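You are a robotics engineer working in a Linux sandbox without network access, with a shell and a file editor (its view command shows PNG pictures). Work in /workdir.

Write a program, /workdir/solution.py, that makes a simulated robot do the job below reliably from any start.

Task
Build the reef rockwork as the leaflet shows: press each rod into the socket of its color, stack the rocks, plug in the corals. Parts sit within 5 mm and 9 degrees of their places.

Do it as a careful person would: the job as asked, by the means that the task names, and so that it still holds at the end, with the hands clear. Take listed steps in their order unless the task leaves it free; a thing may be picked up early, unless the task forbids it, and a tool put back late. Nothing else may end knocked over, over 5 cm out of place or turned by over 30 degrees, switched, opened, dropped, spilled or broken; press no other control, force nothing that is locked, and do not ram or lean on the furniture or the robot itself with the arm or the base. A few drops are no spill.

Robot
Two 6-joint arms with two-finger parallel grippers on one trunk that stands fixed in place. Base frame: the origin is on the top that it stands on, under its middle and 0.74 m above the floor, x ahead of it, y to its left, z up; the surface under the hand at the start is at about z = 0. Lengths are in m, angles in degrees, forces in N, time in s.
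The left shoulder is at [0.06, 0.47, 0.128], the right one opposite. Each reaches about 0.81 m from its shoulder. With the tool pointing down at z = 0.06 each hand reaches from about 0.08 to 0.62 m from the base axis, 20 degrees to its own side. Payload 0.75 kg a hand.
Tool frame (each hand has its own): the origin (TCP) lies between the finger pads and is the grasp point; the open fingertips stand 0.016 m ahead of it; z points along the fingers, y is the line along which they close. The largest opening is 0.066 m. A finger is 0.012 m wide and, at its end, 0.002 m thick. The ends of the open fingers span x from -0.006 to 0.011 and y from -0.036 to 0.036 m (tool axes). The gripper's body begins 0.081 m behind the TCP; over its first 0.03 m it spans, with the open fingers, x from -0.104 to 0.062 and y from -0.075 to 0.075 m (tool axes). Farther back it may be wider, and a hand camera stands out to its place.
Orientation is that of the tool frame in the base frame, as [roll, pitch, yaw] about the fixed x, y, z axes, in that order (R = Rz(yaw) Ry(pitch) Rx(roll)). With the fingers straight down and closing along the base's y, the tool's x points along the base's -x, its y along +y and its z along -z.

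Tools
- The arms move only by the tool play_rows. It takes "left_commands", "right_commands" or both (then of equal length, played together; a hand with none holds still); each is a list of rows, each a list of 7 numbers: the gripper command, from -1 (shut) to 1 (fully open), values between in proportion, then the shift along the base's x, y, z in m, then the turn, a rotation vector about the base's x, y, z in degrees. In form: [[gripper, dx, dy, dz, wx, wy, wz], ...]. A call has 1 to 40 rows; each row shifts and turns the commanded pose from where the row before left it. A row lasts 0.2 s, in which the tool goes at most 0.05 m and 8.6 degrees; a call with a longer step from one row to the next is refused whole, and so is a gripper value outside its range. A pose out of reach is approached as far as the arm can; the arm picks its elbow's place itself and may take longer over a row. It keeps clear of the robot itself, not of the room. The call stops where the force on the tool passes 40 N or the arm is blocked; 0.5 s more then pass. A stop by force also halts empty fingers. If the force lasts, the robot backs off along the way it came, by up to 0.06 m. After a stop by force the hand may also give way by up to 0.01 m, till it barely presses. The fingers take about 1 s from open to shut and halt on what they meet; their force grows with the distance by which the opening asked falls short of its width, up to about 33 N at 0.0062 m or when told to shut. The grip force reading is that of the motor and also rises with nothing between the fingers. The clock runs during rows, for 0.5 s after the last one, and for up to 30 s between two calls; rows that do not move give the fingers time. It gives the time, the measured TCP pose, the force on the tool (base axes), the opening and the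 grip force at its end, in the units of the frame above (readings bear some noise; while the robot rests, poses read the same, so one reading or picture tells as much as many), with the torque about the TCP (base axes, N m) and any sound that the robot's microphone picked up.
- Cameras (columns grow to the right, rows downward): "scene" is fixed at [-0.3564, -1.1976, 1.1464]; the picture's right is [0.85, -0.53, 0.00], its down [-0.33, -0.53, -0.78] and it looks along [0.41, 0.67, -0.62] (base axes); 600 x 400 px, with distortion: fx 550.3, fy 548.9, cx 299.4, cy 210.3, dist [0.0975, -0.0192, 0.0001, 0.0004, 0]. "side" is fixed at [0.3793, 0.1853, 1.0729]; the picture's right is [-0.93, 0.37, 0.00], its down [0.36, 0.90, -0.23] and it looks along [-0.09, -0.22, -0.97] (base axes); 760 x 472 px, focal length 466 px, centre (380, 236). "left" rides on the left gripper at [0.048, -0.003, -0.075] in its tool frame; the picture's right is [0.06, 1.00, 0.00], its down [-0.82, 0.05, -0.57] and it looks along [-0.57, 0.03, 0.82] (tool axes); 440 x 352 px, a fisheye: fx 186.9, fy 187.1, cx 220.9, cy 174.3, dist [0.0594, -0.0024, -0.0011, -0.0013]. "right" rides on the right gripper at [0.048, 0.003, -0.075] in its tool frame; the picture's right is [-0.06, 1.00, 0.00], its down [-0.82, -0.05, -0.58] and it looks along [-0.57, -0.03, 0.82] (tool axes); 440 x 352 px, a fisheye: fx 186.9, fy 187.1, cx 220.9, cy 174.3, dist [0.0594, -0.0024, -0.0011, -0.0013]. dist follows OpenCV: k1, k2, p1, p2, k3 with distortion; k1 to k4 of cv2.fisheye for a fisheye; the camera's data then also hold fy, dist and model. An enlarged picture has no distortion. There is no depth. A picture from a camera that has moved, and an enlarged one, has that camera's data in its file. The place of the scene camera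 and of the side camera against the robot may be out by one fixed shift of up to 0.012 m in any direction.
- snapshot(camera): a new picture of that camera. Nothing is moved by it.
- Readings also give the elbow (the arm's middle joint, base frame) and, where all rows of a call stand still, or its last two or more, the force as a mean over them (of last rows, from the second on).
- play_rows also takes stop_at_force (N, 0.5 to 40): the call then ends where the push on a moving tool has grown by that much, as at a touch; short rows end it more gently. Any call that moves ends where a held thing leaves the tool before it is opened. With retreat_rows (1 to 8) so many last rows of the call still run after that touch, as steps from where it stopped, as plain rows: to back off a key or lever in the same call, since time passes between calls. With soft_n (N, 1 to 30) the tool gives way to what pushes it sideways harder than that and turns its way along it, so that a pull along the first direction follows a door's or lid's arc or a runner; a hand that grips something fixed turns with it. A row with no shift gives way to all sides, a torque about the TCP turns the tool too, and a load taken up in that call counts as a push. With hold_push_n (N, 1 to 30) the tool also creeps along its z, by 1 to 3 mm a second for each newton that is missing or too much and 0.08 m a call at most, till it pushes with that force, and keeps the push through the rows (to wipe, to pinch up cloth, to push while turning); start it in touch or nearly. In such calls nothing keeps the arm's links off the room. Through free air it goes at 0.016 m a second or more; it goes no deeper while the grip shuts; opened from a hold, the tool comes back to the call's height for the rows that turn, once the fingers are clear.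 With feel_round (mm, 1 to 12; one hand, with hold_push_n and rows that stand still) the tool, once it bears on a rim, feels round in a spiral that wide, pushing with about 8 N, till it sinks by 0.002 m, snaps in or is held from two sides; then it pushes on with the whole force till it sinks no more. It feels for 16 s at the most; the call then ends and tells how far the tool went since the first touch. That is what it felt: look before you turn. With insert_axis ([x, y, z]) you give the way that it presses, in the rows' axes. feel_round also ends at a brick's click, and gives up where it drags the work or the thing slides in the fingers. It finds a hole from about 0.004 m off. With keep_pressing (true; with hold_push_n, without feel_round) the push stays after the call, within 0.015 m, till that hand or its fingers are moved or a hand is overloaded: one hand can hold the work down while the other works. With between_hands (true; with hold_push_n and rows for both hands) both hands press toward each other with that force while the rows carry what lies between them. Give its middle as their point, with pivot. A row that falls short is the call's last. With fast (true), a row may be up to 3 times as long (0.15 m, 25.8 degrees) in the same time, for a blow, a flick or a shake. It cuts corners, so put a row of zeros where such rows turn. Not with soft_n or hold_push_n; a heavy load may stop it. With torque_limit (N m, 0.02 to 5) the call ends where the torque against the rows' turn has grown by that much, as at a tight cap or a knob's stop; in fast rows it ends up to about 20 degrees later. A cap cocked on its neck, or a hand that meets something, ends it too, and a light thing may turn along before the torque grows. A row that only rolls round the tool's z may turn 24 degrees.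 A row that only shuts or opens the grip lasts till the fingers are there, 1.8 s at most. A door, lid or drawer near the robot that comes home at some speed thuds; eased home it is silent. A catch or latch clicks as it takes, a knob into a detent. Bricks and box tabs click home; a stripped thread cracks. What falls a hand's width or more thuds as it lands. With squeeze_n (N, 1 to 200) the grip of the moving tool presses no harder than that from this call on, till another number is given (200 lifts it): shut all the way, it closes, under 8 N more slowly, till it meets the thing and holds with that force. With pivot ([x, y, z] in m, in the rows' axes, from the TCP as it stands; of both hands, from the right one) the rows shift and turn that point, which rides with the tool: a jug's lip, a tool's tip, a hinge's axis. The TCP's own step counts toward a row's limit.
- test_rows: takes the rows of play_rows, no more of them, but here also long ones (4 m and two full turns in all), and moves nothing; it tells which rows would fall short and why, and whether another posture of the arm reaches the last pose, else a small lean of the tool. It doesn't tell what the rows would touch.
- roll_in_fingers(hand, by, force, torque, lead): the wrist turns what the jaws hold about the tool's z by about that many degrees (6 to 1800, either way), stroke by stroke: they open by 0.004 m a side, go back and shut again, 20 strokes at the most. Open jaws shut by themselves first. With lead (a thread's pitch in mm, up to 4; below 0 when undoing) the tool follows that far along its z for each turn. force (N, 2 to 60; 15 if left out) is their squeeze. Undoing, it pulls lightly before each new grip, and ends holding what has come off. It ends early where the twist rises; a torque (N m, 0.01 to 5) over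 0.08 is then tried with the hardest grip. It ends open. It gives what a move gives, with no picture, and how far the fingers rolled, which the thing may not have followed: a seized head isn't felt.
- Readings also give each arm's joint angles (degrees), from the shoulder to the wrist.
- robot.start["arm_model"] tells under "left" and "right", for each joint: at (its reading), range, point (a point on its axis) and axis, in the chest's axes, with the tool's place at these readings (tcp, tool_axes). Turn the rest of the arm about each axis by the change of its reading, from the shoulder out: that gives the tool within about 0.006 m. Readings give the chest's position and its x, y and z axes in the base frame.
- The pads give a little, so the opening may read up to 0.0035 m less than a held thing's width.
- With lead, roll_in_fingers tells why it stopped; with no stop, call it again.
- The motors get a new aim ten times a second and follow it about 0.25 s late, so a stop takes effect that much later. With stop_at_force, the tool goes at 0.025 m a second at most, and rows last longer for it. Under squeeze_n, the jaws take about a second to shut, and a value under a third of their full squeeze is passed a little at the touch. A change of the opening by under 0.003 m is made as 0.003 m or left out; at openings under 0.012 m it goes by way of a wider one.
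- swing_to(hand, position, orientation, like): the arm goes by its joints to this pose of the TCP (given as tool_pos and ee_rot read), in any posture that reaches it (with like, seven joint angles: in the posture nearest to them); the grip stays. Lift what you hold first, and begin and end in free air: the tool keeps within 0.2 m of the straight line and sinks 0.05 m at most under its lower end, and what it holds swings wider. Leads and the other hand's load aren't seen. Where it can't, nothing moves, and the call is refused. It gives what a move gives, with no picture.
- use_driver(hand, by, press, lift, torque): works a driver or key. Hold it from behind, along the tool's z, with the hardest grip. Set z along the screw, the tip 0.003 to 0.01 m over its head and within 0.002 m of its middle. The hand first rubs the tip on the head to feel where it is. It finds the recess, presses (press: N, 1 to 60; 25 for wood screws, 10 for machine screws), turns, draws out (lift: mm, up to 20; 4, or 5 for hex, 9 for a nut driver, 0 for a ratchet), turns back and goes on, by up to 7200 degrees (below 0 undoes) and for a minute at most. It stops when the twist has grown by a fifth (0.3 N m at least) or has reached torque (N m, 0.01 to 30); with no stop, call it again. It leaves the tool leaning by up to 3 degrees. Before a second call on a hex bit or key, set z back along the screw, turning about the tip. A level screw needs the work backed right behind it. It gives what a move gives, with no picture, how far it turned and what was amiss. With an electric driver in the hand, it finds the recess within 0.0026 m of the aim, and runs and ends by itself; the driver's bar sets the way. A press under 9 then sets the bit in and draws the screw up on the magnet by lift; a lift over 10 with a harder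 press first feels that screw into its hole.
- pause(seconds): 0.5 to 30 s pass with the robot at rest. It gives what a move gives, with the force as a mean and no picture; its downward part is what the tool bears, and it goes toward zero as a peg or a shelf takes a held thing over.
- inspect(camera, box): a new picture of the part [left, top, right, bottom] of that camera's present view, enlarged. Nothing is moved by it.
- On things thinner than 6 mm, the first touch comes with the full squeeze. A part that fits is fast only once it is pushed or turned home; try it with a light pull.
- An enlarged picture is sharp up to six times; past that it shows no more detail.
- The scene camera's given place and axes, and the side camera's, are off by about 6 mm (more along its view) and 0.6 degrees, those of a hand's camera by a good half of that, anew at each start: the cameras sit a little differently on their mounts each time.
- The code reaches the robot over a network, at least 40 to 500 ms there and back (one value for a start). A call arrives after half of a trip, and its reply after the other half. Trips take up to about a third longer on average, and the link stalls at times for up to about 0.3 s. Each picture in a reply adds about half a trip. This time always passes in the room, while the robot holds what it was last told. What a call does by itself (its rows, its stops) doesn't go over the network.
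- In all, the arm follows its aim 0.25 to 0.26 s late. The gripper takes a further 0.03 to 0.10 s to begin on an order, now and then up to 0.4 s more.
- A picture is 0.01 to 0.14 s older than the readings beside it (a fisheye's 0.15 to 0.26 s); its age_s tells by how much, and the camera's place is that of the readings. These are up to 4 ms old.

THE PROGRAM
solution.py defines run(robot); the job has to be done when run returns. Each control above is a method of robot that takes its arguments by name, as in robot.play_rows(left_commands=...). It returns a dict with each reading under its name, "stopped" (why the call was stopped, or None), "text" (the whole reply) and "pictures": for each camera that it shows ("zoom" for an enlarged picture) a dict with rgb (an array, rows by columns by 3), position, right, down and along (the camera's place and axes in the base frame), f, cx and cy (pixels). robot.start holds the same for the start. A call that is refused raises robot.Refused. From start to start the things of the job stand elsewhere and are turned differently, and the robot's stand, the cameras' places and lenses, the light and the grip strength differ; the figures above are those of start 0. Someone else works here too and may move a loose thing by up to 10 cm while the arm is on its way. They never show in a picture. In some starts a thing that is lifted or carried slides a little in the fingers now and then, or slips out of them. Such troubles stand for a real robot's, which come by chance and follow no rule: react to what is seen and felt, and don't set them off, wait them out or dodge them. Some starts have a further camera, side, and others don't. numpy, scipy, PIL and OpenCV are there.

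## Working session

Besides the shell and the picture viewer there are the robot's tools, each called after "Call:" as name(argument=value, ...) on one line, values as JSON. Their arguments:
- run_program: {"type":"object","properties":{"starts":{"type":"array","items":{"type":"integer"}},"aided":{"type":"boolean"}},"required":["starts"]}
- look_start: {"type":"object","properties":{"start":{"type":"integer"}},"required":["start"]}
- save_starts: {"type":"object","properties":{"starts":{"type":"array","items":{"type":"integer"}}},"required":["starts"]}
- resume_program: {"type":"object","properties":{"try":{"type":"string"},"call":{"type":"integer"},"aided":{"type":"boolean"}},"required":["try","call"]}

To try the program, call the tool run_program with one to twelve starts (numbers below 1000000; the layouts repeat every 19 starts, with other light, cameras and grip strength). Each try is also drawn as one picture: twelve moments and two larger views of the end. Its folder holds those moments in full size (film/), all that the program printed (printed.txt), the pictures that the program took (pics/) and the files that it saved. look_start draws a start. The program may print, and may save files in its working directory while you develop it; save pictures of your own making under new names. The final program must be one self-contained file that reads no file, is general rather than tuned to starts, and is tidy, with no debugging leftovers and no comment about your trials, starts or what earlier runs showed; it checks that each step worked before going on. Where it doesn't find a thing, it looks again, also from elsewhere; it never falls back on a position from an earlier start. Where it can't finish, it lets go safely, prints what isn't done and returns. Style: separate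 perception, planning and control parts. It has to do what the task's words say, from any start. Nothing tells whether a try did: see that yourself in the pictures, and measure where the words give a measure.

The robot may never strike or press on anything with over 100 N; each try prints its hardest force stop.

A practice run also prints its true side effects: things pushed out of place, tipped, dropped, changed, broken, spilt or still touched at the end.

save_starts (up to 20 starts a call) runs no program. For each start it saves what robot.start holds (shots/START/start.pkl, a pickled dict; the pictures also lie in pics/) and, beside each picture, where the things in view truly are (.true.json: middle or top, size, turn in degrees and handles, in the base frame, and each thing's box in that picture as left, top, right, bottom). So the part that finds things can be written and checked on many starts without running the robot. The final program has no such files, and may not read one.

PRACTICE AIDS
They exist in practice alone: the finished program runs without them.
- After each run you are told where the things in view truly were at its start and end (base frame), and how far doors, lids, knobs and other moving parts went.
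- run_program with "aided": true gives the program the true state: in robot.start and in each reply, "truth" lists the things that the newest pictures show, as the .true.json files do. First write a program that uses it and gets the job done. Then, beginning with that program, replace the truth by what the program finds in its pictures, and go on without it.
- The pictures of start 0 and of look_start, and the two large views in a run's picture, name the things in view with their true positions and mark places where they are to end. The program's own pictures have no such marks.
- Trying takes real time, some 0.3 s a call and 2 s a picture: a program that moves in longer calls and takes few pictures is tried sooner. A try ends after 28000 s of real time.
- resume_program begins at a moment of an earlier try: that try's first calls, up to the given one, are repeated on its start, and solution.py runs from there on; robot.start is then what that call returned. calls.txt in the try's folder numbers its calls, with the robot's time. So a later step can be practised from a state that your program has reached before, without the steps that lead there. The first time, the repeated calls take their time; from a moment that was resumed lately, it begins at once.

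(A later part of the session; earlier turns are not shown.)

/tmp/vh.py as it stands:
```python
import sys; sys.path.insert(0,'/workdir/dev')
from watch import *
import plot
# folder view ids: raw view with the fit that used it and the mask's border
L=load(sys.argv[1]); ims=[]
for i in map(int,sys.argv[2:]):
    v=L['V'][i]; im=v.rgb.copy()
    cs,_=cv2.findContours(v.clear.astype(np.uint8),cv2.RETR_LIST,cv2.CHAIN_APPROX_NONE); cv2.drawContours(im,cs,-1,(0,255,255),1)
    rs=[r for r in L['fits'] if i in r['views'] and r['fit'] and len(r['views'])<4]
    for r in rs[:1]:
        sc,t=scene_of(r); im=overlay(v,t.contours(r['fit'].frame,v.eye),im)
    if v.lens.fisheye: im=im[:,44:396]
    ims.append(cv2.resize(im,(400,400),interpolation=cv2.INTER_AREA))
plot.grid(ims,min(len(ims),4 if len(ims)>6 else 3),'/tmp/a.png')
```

View /tmp/b.png

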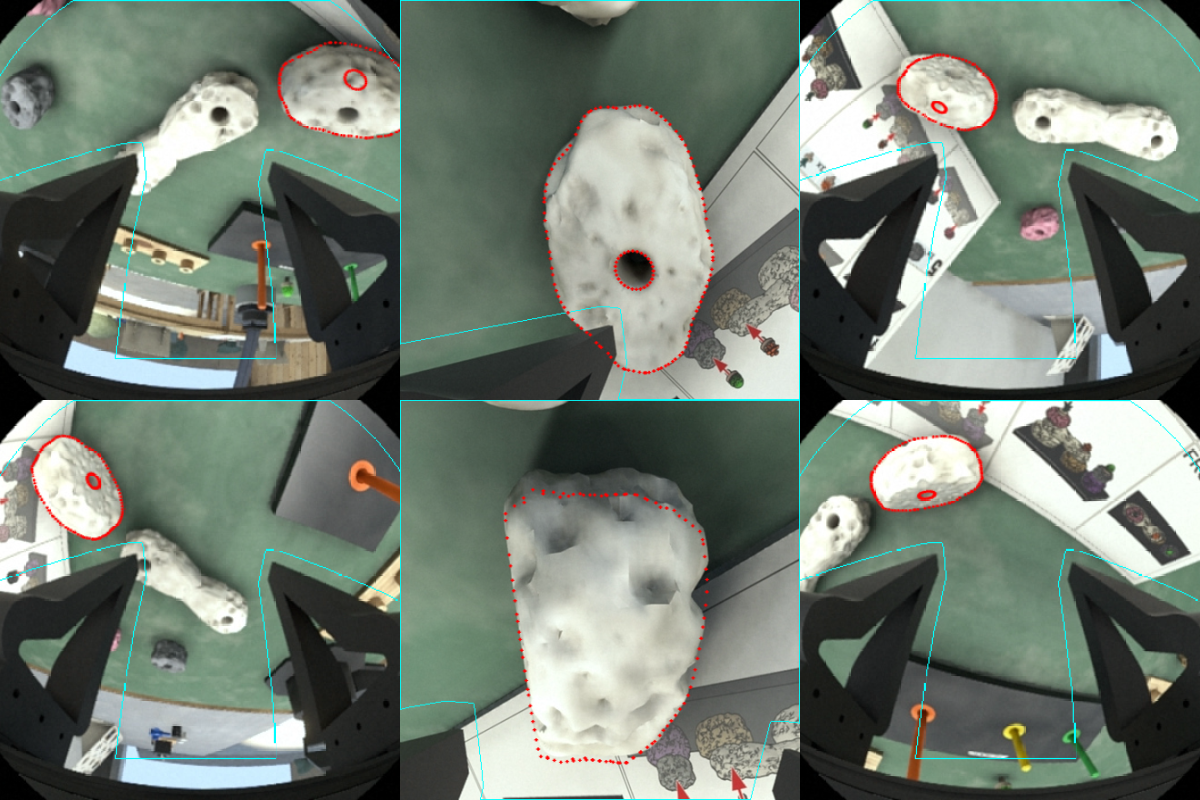

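```bash
cd /workdir && python3 /tmp/vh.py 041_start1046 206 207 208 && python3 - <<'E'
import cv2,numpy as np
a=cv2.imread('/tmp/a.png'); b=cv2.imread('/workdir/runs/041_start1046/film/10_1250s.png'); b=cv2.resize(b,(1200,int(b.shape[0]*1200/b.shape[1])))
cv2.imwrite('/tmp/b.png',np.vstack([a,b]))
E
cat dev/src/50_space.py dev/tplan.py
```

```text
# =============================================================================
# Planning: free space and paths
# =============================================================================

LOOSE_TOP = 0.07  # longer ways stay over this height, in case a loose part has been moved into them


def arm_blocks(model, q, gap=None):
    """An arm as an obstacle to the other one; given the fingers' gap, its hand is described closely."""
    elbow, wrist, tool = model.links(q)
    hand = [Block(tool @ pose((-0.03, 0.0, -0.1)), (0.095, 0.076, 0.116), 0.01)]
    if gap is not None:
        spheres = np.vstack([finger_spheres(gap) + (0, 0, 0, 0.003), PALM_SPHERES + (0, 0, 0, 0.008)])
        hand = [Block(tool @ pose(sphere[:3]), (0.0, 0.0, 0.0), sphere[3]) for sphere in spheres]
    return [capsule(model.shoulder, elbow, 0.055), capsule(elbow, wrist, 0.055), *hand]


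def trunk_blocks(models):
    """The mast and the arms' pedestals."""
    blocks = [capsule((0, 0, -0.05), (0, 0, 0.03), 0.056), capsule((0, 0, 0.06), (-0.18, 0, 0.6), 0.036)]
    for model in models:
        foot = model.shoulder * (1, 1, 0)
        blocks += [capsule(foot, foot + 0.05 * UP, 0.066), capsule(foot, model.shoulder, 0.052),
                   Block(pose(foot), (0.088, 0.088, 0.004), 0.012)]
    return blocks


class Space:
    """Tells how far one arm, with what it carries, stays from the obstacles."""

    def __init__(self, model, blocks, gap=FULL_GAP, load=None, touched=()):
        self.model, self.blocks, self.touched = model, list(blocks), list(touched)
        self.hand = np.vstack([finger_spheres(gap), PALM_SPHERES - (0, 0, 0, 0.006)])
        self.near = np.vstack([finger_spheres(gap)] + ([] if load is None else [load]))

    def clearance(self, q):
        """Clearance for joint vectors (n, 6).

        Fingers and load may come close to things; the hand's body and the arm need more room,
        also from the blocks in `touched`, which the fingers and the load are meant to meet.
        """
        elbow, wrist, tool = self.model.links(np.atleast_2d(q))
        near_points, near_radii = apply(tool, self.near[:, :3]), self.near[:, 3]
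        steps = np.linspace(0.0, 1.0, 8)[:, None]
        forearm = elbow[:, None] * steps + wrist[:, None] * (1 - steps)
        far_points = np.concatenate([apply(tool, PALM_SPHERES[:, :3]), forearm], axis=1)
        far_radii = np.r_[PALM_SPHERES[:, 3], np.full(8, 0.04)] + 0.005
        gaps = [(far_points[..., 2] - far_radii).min(axis=1),
                (near_points[..., 2] - near_radii).min(axis=1) + 0.004]
        for block in self.blocks:
            gaps.append((block.distance(near_points) - near_radii).min(axis=1))
        for block in self.blocks + self.touched:
            gaps.append((block.distance(far_points) - far_radii).min(axis=1))
        return np.min(gaps, axis=0)

    def own_clearance(self, q):
        """Clearance from the zones round the arm's pedestal and upper arm in which the robot may refuse to go."""
        elbow, _, tool = self.model.given.links(np.atleast_2d(q) - self.model.offsets)
        shoulder, points = self.model.shoulder, apply(tool, self.hand[:, :3])
        pedestal = np.maximum(norm(points[..., :2] - shoulder[:2]) - 0.127, points[..., 2] - 0.088)
        along, offset = (elbow - shoulder)[:, None], points - shoulder
        share = np.clip((offset * along).sum(axis=-1) / self.model.upper ** 2, 0.0, 1.0)
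        distances = np.minimum(pedestal, norm(offset - share[..., None] * along) - 0.063)
        return (distances - self.hand[:, 3]).min(axis=1)

    def lowest(self, q):
        """The height of the lowest point of the fingers and their load."""
        return (apply(self.model.forward(q), self.near[:, :3])[..., 2] - self.near[:, 3]).min(axis=-1)

    def admits(self, tools, room=0.004):
        """Joints for tool poses (n, 4, 4), and their clearance (-1 where out of reach or too tight)."""
        q = self.model.solve(tools)
        clear = np.full(len(q), -1.0)
        reached = self.model.slack(q) > 0
        if reached.any():
            clear[reached] = np.minimum(self.clearance(q[reached]), self.own_clearance(q[reached]) + room - 0.005)
        return q, np.where(clear >= room, clear, -1.0)

    def raised(self, q, height):
        """The posture with the tool higher by so much, drawn in where the arm needs that."""
        tool = shifted(self.model.forward(q), height * UP)
        inward = -np.array([np.cos(q[0]), np.sin(q[0]), 0.0])
        pulls = np.array([0.0, 0.01, 0.02, 0.04, 0.06, 0.09, -0.03, -0.06, 0.13, 0.18])
        options = self.model.solve(pose(tool[:3, 3] + np.outer(pulls, inward), tool[:3, :3]))
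        usable = (self.model.slack(options) > min(0.0, self.model.slack(q))) & (np.abs(options - q).max(axis=1) < 1.5)
        bent = options[:, 2] - self.model.offsets[2] > min(rad(28), q[2] - self.model.offsets[2] + 2 * height)
        return options[np.argmax(usable * (1 + bent))] if usable.any() else q

    def path(self, start, goal, room=0.02):
        """Joint waypoints from start to goal that keep clear, or None."""
        end_points = self.model.forward(np.array([start, goal]))[:, :3, 3]
        least = end_points[:, 2].min()
        if norm(np.diff(end_points[:, :2], axis=0)) > 0.06:
            least = max(least, LOOSE_TOP + (end_points[:, 2] - self.lowest(np.array([start, goal]))).max())
        neutral = self.model.solve(pose(self.model.shoulder + (0.3, 0.0, 0.15), hand_rotation(0.0)))

        def climb(q, height):
            lift = height - self.model.forward(q)[2, 3]
            return [self.raised(q, part * lift) for part in (0.0, 1 / 3, 2 / 3, 1.0)] if lift > 0 else [q]

        def routes():
            for height in np.arange(least, 0.36, 0.03):
                yield climb(start, height) + climb(goal, height)[::-1]
            for height, share in itertools.product((0.2, 0.3), (0.5, 0.0, 1.0)):
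                first, last = climb(start, height), climb(goal, height)[::-1]
                drawn_in = [np.r_[q[0], neutral[1:5], start[5] * (1 - share) + goal[5] * share]
                            for q in (start, goal)]
                yield first + drawn_in + last

        def detours():
            # Where something overhangs an end, the way leaves it aslant.
            generator, tools = np.random.default_rng(0), self.model.forward(np.array([start, goal]))
            for spread in np.linspace(0.03, 0.12, 120):
                shifts = generator.uniform((-spread, -spread, 0.0), (spread, spread, 2 * spread), (2, 3))
                shifts[:, 2] += np.maximum(least - end_points[:, 2], 0.0)
                turns = self.model.solve(shifted(tools, shifts))
                if self.model.slack(turns).min() > 0 and np.abs(turns - (start, goal)).max() < 1.0:
                    yield [start, *turns, goal]

        def keeps(samples, measure, wanted):
            # Near a tight end the path only has to be about as clear as that end.
            away = norm(self.model.forward(samples)[:, None, :3, 3] - end_points)
            near_ends = measure([start, goal]) - 0.002 + 0.15 * np.maximum(away - 0.04, 0.0)
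            return np.all(measure(samples) >= np.minimum(wanted, near_ends.min(axis=1)))

        for wanted, kind in ((room, routes), (room / 3, routes), (room / 2, detours)):
            for route in kind():
                samples = self.sampled(route)
                if keeps(samples, self.clearance, wanted) and keeps(samples, self.own_clearance, wanted - room):
                    return route
        return None

    def sampled(self, route):
        pieces = [route[0][None]]
        for a, b in zip(route, route[1:]):
            count = int(np.abs(b - a) @ (0.6, 0.6, 0.5, 0.2, 0.2, 0.1) / 0.02) + 1
            pieces.append(np.linspace(a, b, count + 1)[1:])
        return np.vstack(pieces)
from harness import *
import time,json,glob
def layout(n):
    s=pickle.load(open(f'/workdir/shots/{n}/start.pkl','rb')); T={}
    for f in glob.glob(f'/workdir/shots/{n}/pics/*.true.json'):
        j=json.load(open(f)); T.update({t['name']:t for t in (j if isinstance(j,list) else j['things'])})
    sc=Scene()
    for p in sc.parts:
        t=T[p.name]; p.frame=truth_frame(t)
        if t['tilt']>5:
            R=about(2,rad({0:195,2:150}[n%19]))@about(1,rad(t['tilt'])); p.frame=pose(np.array(t['centre'])-R@UP*p.height/2,R)
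    for h,k in zip(sc.holders+[sc.plate,sc.leaflet],('rod holder','frag holder','rock base plate','leaflet')):
        if k in T: h.frame=truth_frame(T[k])
    return s,sc
if __name__=='__main__':
  for n in map(int,sys.argv[1:]):
    s,sc=layout(n); P=Planner(sc,[ArmModel(s,k) for k in ('left','right')],lambda *a:True); out=[]; t0=time.time()
    for p in sc.parts:
        o=p.name[:3]
        for k in range(3):
            c=P.carry(p)
            if c is None: o+='!!NONE'; break
            pitch=np.degrees(np.arctan2(c.grasp[2,0],-c.grasp[2,2])); roll=np.degrees(np.arcsin(c.grasp[2,1]))
            cl=[P.space(c.side,p,[p]).clearance(P.models[c.side].solve(c.source@c.grasp))[0]]
            own=P.space(c.side,p).own_clearance(P.models[c.side].solve(c.source@c.grasp))[0]; pitch=-pitch
            o+=('{%.0f}'%(own*1e3) if own<.008 else '')+':%s%d%s'%(c.side[0].upper(),round(pitch),'r' if abs(roll)>1 else '')+('(%.0f)'%(cl[0]*1e3) if cl[0]<.005 else ''); p.frame=c.target
            if c.final: break
            o+='[%.2f,%.2f]'%tuple(c.target[:2,3])
        p.frame=sc.goal(p); p.placed=True; out.append(o)
    print(n,round(time.time()-t0),' '.join(out),flush=True)
```

View /tmp/b.png

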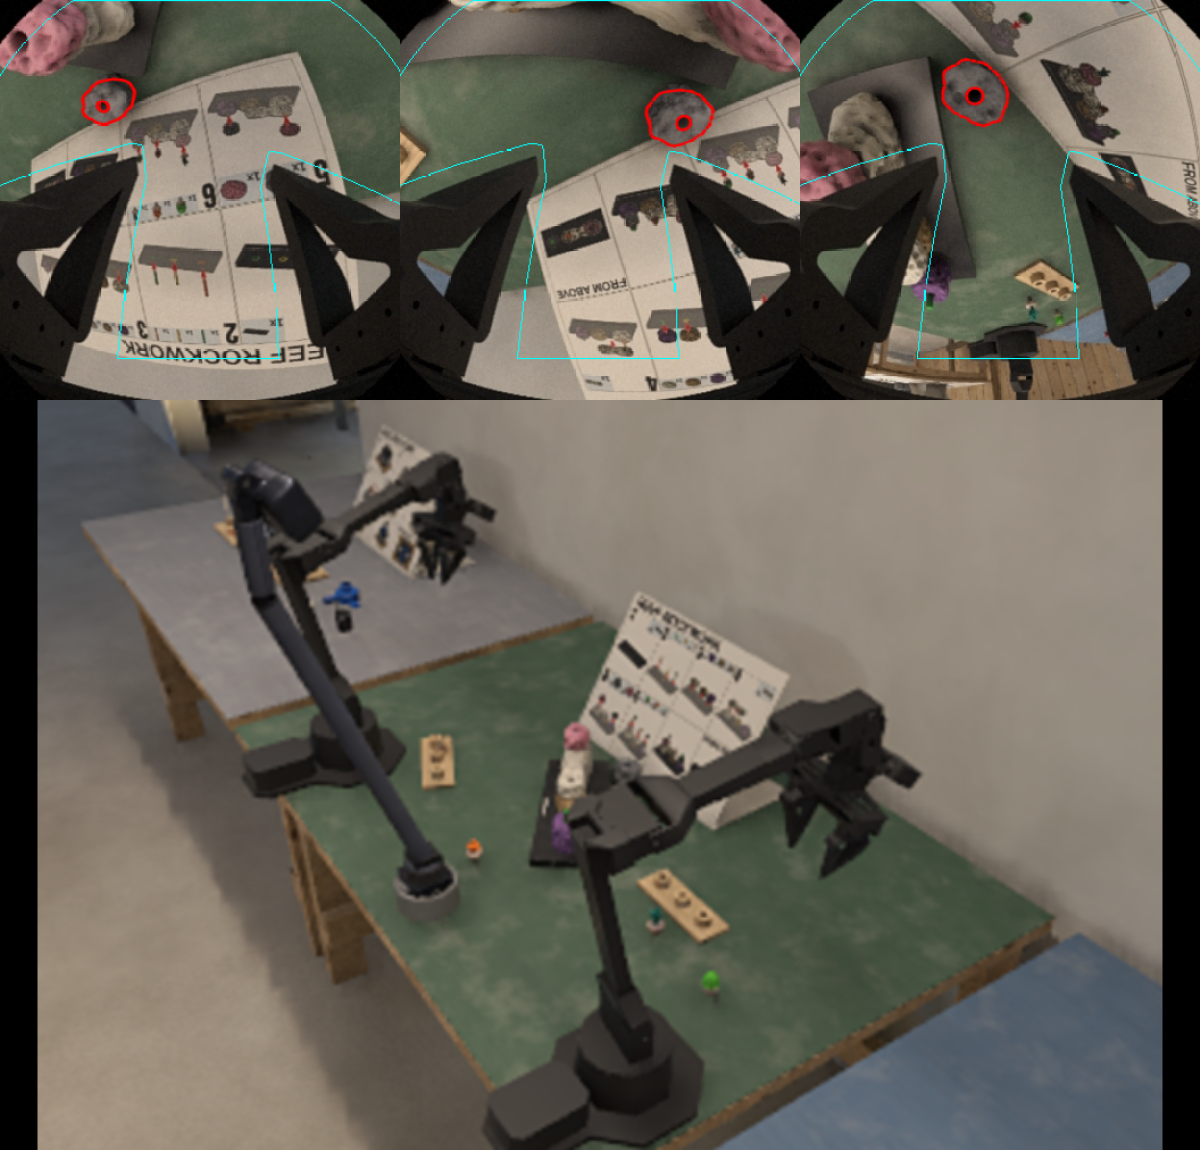

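```bash
cd /workdir && cat dev/edit.py && cat dev/src/20_geometry.py dev/src/22_block.py && grep -n "def finger_spheres" -A14 dev/src/*.py | cut -d- -f3- && grep -n "PALM_SPHERES =" -A8 dev/src/*.py | cut -d- -f3-
```

```text
def sub(p,*pairs):
    p='/workdir/dev/src/'+p; s=open(p).read()
    for a,b in zip(pairs[::2],pairs[1::2]):
        assert s.count(a)==1,(p,a,s.count(a)); s=s.replace(a,b)
    open(p,'w').write(s)
# =============================================================================
# Geometry: poses are 4x4 matrices, angles are radians
# =============================================================================

UP = np.array([0.0, 0.0, 1.0])
DOWN = np.diag([-1.0, 1.0, -1.0])
rad = np.radians


def turn(vector):
    return Rotation.from_rotvec(vector).as_matrix()


def turn_vector(matrix):
    return Rotation.from_matrix(matrix).as_rotvec()


def about(axis, angle):
    """Rotation(s) about the coordinate axis 0, 1 or 2."""
    first, second = (axis + 1) % 3, (axis + 2) % 3
    result = np.zeros(np.shape(angle) + (3, 3))
    result[..., axis, axis] = 1.0
    result[..., first, first] = result[..., second, second] = np.cos(angle)
    result[..., second, first], result[..., first, second] = np.sin(angle), -np.sin(angle)
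    return result


def pose(position=(0.0, 0.0, 0.0), rotation=np.eye(3)):
    shape = np.broadcast_shapes(np.shape(position)[:-1], np.shape(rotation)[:-2])
    result = np.zeros(shape + (4, 4))
    result[..., :3, :3] = rotation
    result[..., :3, 3] = position
    result[..., 3, 3] = 1.0
    return result


def flat_pose(x, y, yaw, z=0.0):
    return pose((x, y, z), about(2, yaw))


def inverse(frame):
    return np.linalg.inv(frame)


def apply(frame, points):
    """Points (n, 3) of a frame, or of a stack of frames, in the parent frame."""
    points = np.asarray(points, float)
    if points.ndim == 1:
        return frame[..., :3, :3] @ points + frame[..., :3, 3]
    return points @ np.swapaxes(frame[..., :3, :3], -1, -2) + frame[..., None, :3, 3]


def shifted(frame, shift):
    result = frame.copy()
    result[..., :3, 3] += shift
    return result


def nudged(frame, step, pivot=None):
    """The frame shifted by step[:3] and turned by step[3:] about a point of the parent frame."""
    pivot = frame[:3, 3] if pivot is None else pivot
    rotation = turn(step[3:6])
    return pose(pivot + step[:3] + rotation @ (frame[:3, 3] - pivot), rotation @ frame[:3, :3])


def difference(start, end):
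    """The step that nudged() needs to take one frame to the other."""
    return np.r_[end[:3, 3] - start[:3, 3], turn_vector(end[:3, :3] @ start[:3, :3].T)]


def nearest(frames, frame):
    """The one of several frames that is turned most like the given one."""
    return frames[np.argmax(np.einsum("nij,ij->n", frames[:, :3, :3], frame[:3, :3]))]


def norm(vectors):
    return np.linalg.norm(vectors, axis=-1)


def unit(vectors):
    return vectors / (norm(vectors)[..., None] + 1e-12)


def wrap(angle):
    return (angle + np.pi) % (2 * np.pi) - np.pi


def heading_of(vector):
    return np.arctan2(vector[..., 1], vector[..., 0])


def tilt_of(frame):
    return np.arccos(np.clip(frame[..., 2, 2], -1.0, 1.0))


def circle(radius, z=0.0, count=48):
    angles = np.arange(count) * 2 * np.pi / count
    return np.c_[radius * np.cos(angles), radius * np.sin(angles), np.full(count, z)]


def hand_rotation(heading, pitch=0.0, roll=0.0):
    """Fingers down, the camera looking along the heading; pitch tips the fingers that way too."""
    return about(2, heading) @ about(1, -np.asarray(pitch)) @ about(0, roll) @ DOWN


class Kinematics:
    """Closed-form model of one arm.

    Its joint vector holds the waist's heading, the angles of the upper arm from the vertical
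    and of the forearm from the upper arm, the forearm's roll, and the wrist's pitch and roll.
    """

    def __init__(self, model, chest):
        points = np.array(model["point"]) + chest
        self.shoulder = points[1]
        self.upper = norm(points[3] - points[1])
        self.fore = norm(points[5] - points[3])
        self.hand = norm(np.array(model["tcp"]) + chest - points[5])
        arm = points[3] - points[1]
        crank = np.arctan2(norm(arm[:2]), arm[2])
        crank *= np.sign(arm[:2] @ (points[5] - points[1])[:2])
        crank -= rad(model["at"][1])
        limits = rad(np.delete(np.array(model["range"], float), 2, axis=0))
        limits += np.array([0.0, crank, -crank, 0.0, 0.0, 0.0])[:, None]
        self.stops = limits.T
        self.low, self.high = limits[:, 0] + rad(4), limits[:, 1] - rad(4)
        # Keep away from the stretched elbow and from the wrist's singular posture.
        self.low[2], self.low[4] = rad(16), rad(14)
        self.low[3], self.high[3] = rad(-115), rad(115)

    def links(self, q):
        """Elbow, wrist and tool pose."""
        q = np.asarray(q)
        waist = about(2, q[..., 0])
        forearm = waist @ about(1, q[..., 1] + q[..., 2])
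        elbow = self.shoulder + self.upper * (waist @ about(1, q[..., 1]))[..., 2]
        wrist = elbow + self.fore * forearm[..., 2]
        tool = forearm @ about(2, q[..., 3]) @ about(1, q[..., 4]) @ about(2, q[..., 5])
        return elbow, wrist, pose(wrist + self.hand * tool[..., 2], tool)

    def forward(self, q):
        return self.links(q)[2]

    def solve(self, tool):
        """Joints for tool pose(s); a pose out of reach gives a stretched elbow."""
        reach = tool[..., :3, 3] - self.hand * tool[..., :3, 2] - self.shoulder
        waist = heading_of(reach)
        cosine = (norm(reach) ** 2 - self.upper ** 2 - self.fore ** 2) / (2 * self.upper * self.fore)
        elbow = np.arccos(np.clip(cosine, -1.0, 1.0))
        upper = np.arctan2(norm(reach[..., :2]), reach[..., 2]) - np.arctan2(
            self.fore * np.sin(elbow), self.upper + self.fore * np.cos(elbow))
        rest = np.swapaxes(about(2, waist) @ about(1, upper + elbow), -1, -2) @ tool[..., :3, :3]
        return np.stack([waist, upper, elbow,
                         np.arctan2(rest[..., 1, 2], rest[..., 0, 2]),
                         np.arccos(np.clip(rest[..., 2, 2], -1.0, 1.0)),
                         np.arctan2(rest[..., 2, 1], -rest[..., 2, 0])], axis=-1)

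    def slack(self, q):
        """How far the nearest joint is from its limit."""
        return np.minimum(q - self.low, self.high - q).min(axis=-1)

    def jacobian(self, q):
        here = self.forward(q)
        return np.array([difference(here, moved) for moved in self.forward(q + 1e-5 * np.eye(6))]).T / 1e-5
@dataclass
class Block:
    """A box of the given half sizes, grown by a radius."""
    frame: np.ndarray
    half: tuple
    radius: float = 0.0

    def local(self, points):
        return (points - self.frame[:3, 3]) @ self.frame[:3, :3]

    def distance(self, points):
        excess = np.abs(self.local(points)) - self.half
        return norm(np.maximum(excess, 0.0)) + np.minimum(excess.max(axis=-1), 0.0) - self.radius

    def hides(self, points, eye):
        """Whether the lines of sight to the points pass through the block, taken with sharp corners."""
        start, half = self.local(points), np.add(self.half, self.radius)
        crossings = (np.array([-half, half])[:, None] - start) / (self.local(eye) - start + 1e-12)
        enter, leave = crossings.min(axis=0).max(axis=1), crossings.max(axis=0).min(axis=1)
        return (enter < leave) & (leave > 0) & (enter < 1)

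    def corners(self):
        half = np.add(self.half, self.radius)
        return apply(self.frame, box_corners(-half, half))


def capsule(start, end, radius):
    start, end = np.asarray(start, float), np.asarray(end, float)
    rotation = Rotation.align_vectors([end - start], [UP])[0].as_matrix()
    return Block(pose((start + end) / 2, rotation), (0.0, 0.0, norm(end - start) / 2), radius)


def box_corners(low, high):
    return np.array(list(itertools.product(*zip(low, high))))


def lathe(*profile, count=32):
    """Points on a body of revolution, from pairs of radius and height."""
    return np.vstack([circle(radius, z, count) for radius, z in profile])
dev/src/25_camera.py:101:def finger_spheres(gap):
    """Spheres (x, y, z, radius) in the tool frame that fill both wedge-shaped fingers."""
    spheres = []
    for z in (0.0135, 0.007, -0.001, -0.011, -0.023, -0.038, -0.056):
        back = (0.016 - z) / 0.085
        radius = np.clip(0.001 + 0.015 * back, 0.002, 0.011)
        for x in np.linspace(-0.003 - 0.033 * back + radius, 0.008 + 0.018 * back - radius, 3):
            spheres += [(x, side * (gap / 2 + 0.003 * back + radius), z, radius) for side in (-1, 1)]
    return np.array(spheres)


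def gripper_corners(gap):
    """Corners of convex pieces, in the tool frame, that cover the fingers with a small margin."""
    pieces = []
    for side, span in itertools.product((-1, 1), ((0.018, -0.01), (-0.01, -0.035), (-0.035, -0.066))):
dev/src/25_camera.py:137:PALM_SPHERES = np.vstack([
    box_spheres((-0.034, -0.076, -0.112), (0.026, 0.076, -0.069)),    # the fingers' rail
    box_spheres((0.036, -0.010, -0.099), (0.062, 0.010, -0.077)),     # the fisheye camera
    box_spheres((-0.125, -0.028, -0.140), (-0.068, 0.028, -0.085)),   # the camera housing opposite
    [(0.0, 0.0, z, 0.042) for z in (-0.13, -0.16, -0.2)]])            # the wrist
```

```bash
cd /workdir
cat dev/src/55_looks.py | head -40; cat dev/src/35_contour.py | sed -n 60,150p
```

```text
# =============================================================================
# Planning: where to look from
# =============================================================================

def polar_posture(model, heading, radius, height, pitch):
    """A posture given from the arm's base axis; headings and pitches in degrees, outward positive."""
    heading = rad(heading) * model.outward
    position = (*(model.shoulder[:2] + radius * np.array([np.cos(heading), np.sin(heading)])), height)
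    return model.solve(pose(position, hand_rotation(heading, rad(pitch))))


REST = (10, 0.26, 0.3, -12)
SURVEY = (REST, (-5, 0.42, 0.3, 15), (-35, 0.26, 0.3, -12), (-80, 0.27, 0.3, -12),
          (-85, 0.42, 0.3, 10), (-55, 0.44, 0.3, 12))
WIDE_SURVEY = ((40, 0.38, 0.3, 5), (60, 0.28, 0.3, -12), *SURVEY)


def aimed_tools(model, target, rotations, distances, pixel=(220, 95)):
    """Tool poses that show a point at this pixel of the hand camera, from these distances."""
    mount = model.mount()
    ahead = mount[:3, 3] + distances[:, None] * (model.lens.rays(pixel) @ mount[:3, :3].T)
    return pose(target - np.einsum("...ij,...j->...i", rotations, ahead), rotations)


def calibration_postures(space, plate, count, generator):
    """Postures that show all three rings and together tell most about the arm's errors."""
    model, sockets, tries = space.model, apply(plate, SOCKETS), 1500
    rotations = hand_rotation(heading_of(plate[:3, 3] - model.shoulder) + generator.uniform(-2.2, 2.2, tries),
                              generator.uniform(-0.4, 0.9, tries), generator.uniform(-0.35, 0.35, tries))
    q, clear = space.admits(aimed_tools(model, sockets.mean(axis=0), rotations,
                                        generator.uniform(0.19, 0.36, tries)), room=0.025)
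    q = q[(clear > 0) & (model.slack(q) > rad(6))]

    def pixels(errors):
        return model.lens.project(apply(inverse(model.camera(q - model.offsets, errors)), sockets))

    seen = pixels(model.errors)
    usable = np.all((seen[..., 1] > 30) & ((seen[..., 1] < 118) | (np.abs(seen[..., 0] - 220) < 30)), axis=1)
    slopes = np.stack([(pixels(model.errors + step) - seen).reshape(len(q), 6) / 0.003
                       for step in np.diag(0.01 * ERROR_SPREADS)], axis=-1)[usable]
    flat -= flat.mean(axis=0)
    flat = flat @ np.linalg.cholesky(np.linalg.inv(flat.T @ flat))
    sectors = np.floor((heading_of(flat) / (2 * np.pi) % 1.0) * count)
    order = np.lexsort((norm(flat), sectors))
    return order[np.r_[np.diff(sectors[order]) > 0, True]]


def loop_contour(points, eye):
    """The points of a closed outline with their normals."""
    rays = unit(points - eye)
    normals = unit(np.cross(gaussian_filter1d(rays, 1.2, axis=0, order=1, mode="wrap"), rays))
    return points, normals * np.sign(((points - points.mean(axis=0)) * normals).sum())


def rim_contour(frame, centre, radius, eye, count=28):
    """Points and normals along a circle that lies level in the frame."""
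    spokes = circle(1.0, count=count) @ frame[:3, :3].T
    points = apply(frame, centre) + radius * spokes
    normals = unit(np.cross(np.cross(frame[:3, 2], spokes), points - eye))
    return points, normals * np.sign((normals * spokes).sum())


def find_edges(view, contour, reach):
    """How far along its normal each point's edge lies, how clear it is, and which points are in view."""
    steps = np.linspace(-1.5, 1.5, 49) * reach
    pixels = view.project(contour.points[:, None] + contour.normals[:, None] * steps[:, None])
    shown = view.shows(pixels)
    tones = view.sample(view.tones, pixels)
    means = uniform_filter1d(np.dstack([np.where(shown, contour.inside(tones), 0.0), tones]), 7, axis=1)
    places = np.arange(8, 41)
    inner, outer = means[:, places - 5], means[:, places + 5]
    # An edge is where the thing's colour ends or, before a background of a like colour, where the tone jumps.
    jump = np.clip(norm((inner - outer)[..., 1:] / (0.07, 0.07, 0.25)) - 0.6, 0.0, 1.0)
    drop = inner[..., 0] - outer[..., 0] * (1 - 0.6 * jump * (shown[:, places - 8] & shown[:, places + 8]))
    drop *= shown[:, places - 3] & shown[:, places + 3]
    rough = np.argmax(drop * (1 - 0.3 * (steps[places] / reach) ** 2), axis=1)
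    rows = np.arange(len(rough))
    change = norm(gaussian_filter1d(view.sample(view.rgb, pixels), 2.0, axis=1, order=1))
    near = np.exp(-0.5 * ((np.arange(49) - places[rough][:, None]) / 6.0) ** 2)
    peak = np.clip(np.argmax(change * near * shown, axis=1), 3, 45)
    for _ in range(3):
        peak = np.clip(peak + np.argmax(change[rows[:, None], peak[:, None] + (-1, 0, 1)], axis=1) - 1, 1, 47)
    before, top, after = (change[rows, peak + k] for k in (-1, 0, 1))
    part = np.clip(0.5 * (before - after) / np.minimum(before - 2 * top + after, -1e-6), -1.0, 1.0)
    return steps[peak] + part * (steps[1] - steps[0]), np.clip(drop[rows, rough], 0, 1), shown[:, 20:29].all(axis=1)


@dataclass
class Fit:
    frame: np.ndarray
    agreement: float  # share of the visible contour that lies on an edge
    seen: float       # share of the contour that is in view
    count: int        # of its points in view
    misfit: float     # mean distance of the contour from the edges


def fit_pose(contours, views, guess, spreads, reaches=(0.008, 0.004, 0.002, 0.0015), axes=np.eye(3), pivot=None, blocks=()):
    """Moves a thing from the guessed pose till its contours lie on the pictures' edges.

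    contours(frame, eye) lists them. The spreads say how far the pose may differ from the guess,
    along and about the axes through the pivot. The blocks may hide some of the thing.
    """
    pivot = guess[:3, 3] if pivot is None else pivot
    basis = np.kron(np.eye(2), axes) * spreads
    state = np.zeros(6)
    for reach in np.repeat(reaches, 2):
        step = basis @ state
        frame, rows = nudged(guess, step, pivot), []
        for view in views:
            sought = max(reach, 2.2 * view.grain(frame[:3, 3]))
            for contour in contours(frame, view.eye):
                if len(contour.points) == 0:
                    continue
                offsets, clarity, shown = find_edges(view, contour, min(sought, contour.reach))
                for block in (*blocks, *view.screens):
                    shown &= ~block.hides(contour.points + 0.001 * contour.normals, view.eye)
                slopes = np.c_[contour.normals, np.cross(contour.points - pivot - step[:3], contour.normals)]
                spread = np.full(len(offsets), max(contour.spread, sought / 5))
                rows.append(np.c_[slopes @ basis, offsets, spread, clarity * shown, shown])
        rows = np.vstack(rows)
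        slopes, (offsets, spread, clarity, shown) = rows[:, :6], rows[:, 6:].T
        trust, change = np.clip(2.5 * clarity - 0.3, 0.0, 1.0), np.zeros(6)
        for width in (6.0, 3.0, 2.0, 2.0):
            # Neighbouring points err alike, so each counts for less than a measurement of its own.
            weights = 0.3 * trust / spread ** 2 / (1 + ((offsets - slopes @ change) / (width * spread)) ** 2) ** 2
            change = np.linalg.solve(np.eye(6) + slopes.T * weights @ slopes, slopes.T * weights @ offsets - state)
        state = state + change
    misses = np.where(trust > 0.3, np.abs(offsets - slopes @ change), np.inf)
    count = max(shown.sum(), 1.0)
    return Fit(nudged(guess, basis @ state, pivot), (shown * (misses < 2.5 * spread)).sum() / count,
               shown.mean(), int(shown.sum()), (shown * np.minimum(misses, 0.0015)).sum() / count)
```

```bash
cd /workdir && cat > /tmp/sw.py <<'E'
import re,glob,numpy as np
R={'rod':[],'coral':[],'rock':[]}
for f in sorted(glob.glob('/workdir/runs/0[234]*/trace.txt')):
    name=None
    L=open(f).read().split('\n')
    for i,l in enumerate(L):
        m=re.search(r'== (.*) real',l)
        if m: name=m.group(1)
        if ' down [' in l and name:
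            P=np.array([[float(x) for x in p] for p in re.findall(r'(\d+):(-?\d+)\((\S+) (\S+) (\S+)\)',l)])
            if len(P)<2: continue
            nxt=[x for x in L[i+1:i+6] if 'check' in x or 'PRINT' in x or 'settle' in x]
            R[name.split()[-1]].append((np.hypot(P[:,2],P[:,3]).max(),f.split('/')[3],l[:4],name,(nxt or [''])[0][10:70],P[-2,4]))
for k,v in R.items():
    a=np.array([x[0] for x in v]); print(k,len(a),np.percentile(a,[50,90,97]).round(1))
    for x in sorted(v)[::-1][:7]: print('   %.1f'%x[0],*x[1:])
E
python3 /tmp/sw.py
```

```text
rod 219 [2.1 3.8 5. ]
   7.7 023_start1022  100 orange rod  check True 0.0 0.0 0.0 TRUE [-0.   0.9  0. ] t0 0.3
   6.3 023_start1024  171 yellow rod  check True 0.0 0.0 0.0 TRUE [0.5 0.  0. ] t0 -0.7
   6.0 027_start1010  343 green rod  32.6
   5.7 027_start1009   88 orange rod PRINT orange rod: the fingers met something -1.6
   5.2 038_start1034  149 yellow rod  check True 0.0 0.0 0.0 TRUE [ 0.  -0.7  0. ] t0 -0.9
   5.1 023_start1013  100 orange rod  check True 0.0 0.0 0.0 TRUE [ 0.4 -0.4  0. ] t0 -0.5
   5.1 023_start1024  244 green rod PRINT green rod: it slipped out of the fingers 3.6
coral 131 [1.6 3.5 4.6]
   12.2 041_start1044 1122 green brain coral  33.4
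   11.0 041_start1044 1002 green brain coral PRINT green brain coral: it is not where it was put 1.2
   5.6 023_start1024  686 orange polyp coral  check False 0.8 2.3 0.3 TRUE [1.  2.2 0. ] t1 0.2
   4.9 022_start334  622 teal staghorn coral  29.8
   4.5 027_start1013  705 green brain coral  settle [-1.2 -0.3  1.5] 13.8
   4.5 022_start334  833 teal staghorn coral  32.2
   4.5 022_start334  788 teal staghorn coral  32.1
rock 249 [1.5 2.7 4.1]
   10.0 040_start1037  397 beige rock  8.7
   7.2 023_start1013  240 white rock  check True 0.8 -0.2 1.7 TRUE [ 2.  -0.3 -0. ] t0 y-2 11.2
   5.0 027_start1013  238 white rock  check True 4.2 -0.2 0.8 TRUE [ 2.  -1.9  0. ] t0 y0 -0.4
   4.4 036_start1015  720 pink rock  3.2
   4.4 028_start1029  328 purple rock  3.6
   4.4 027_start1009  299 beige rock PRINT beige rock: the fingers met something 71.3
   4.2 038_start1042  258 beige rock  3.8
```

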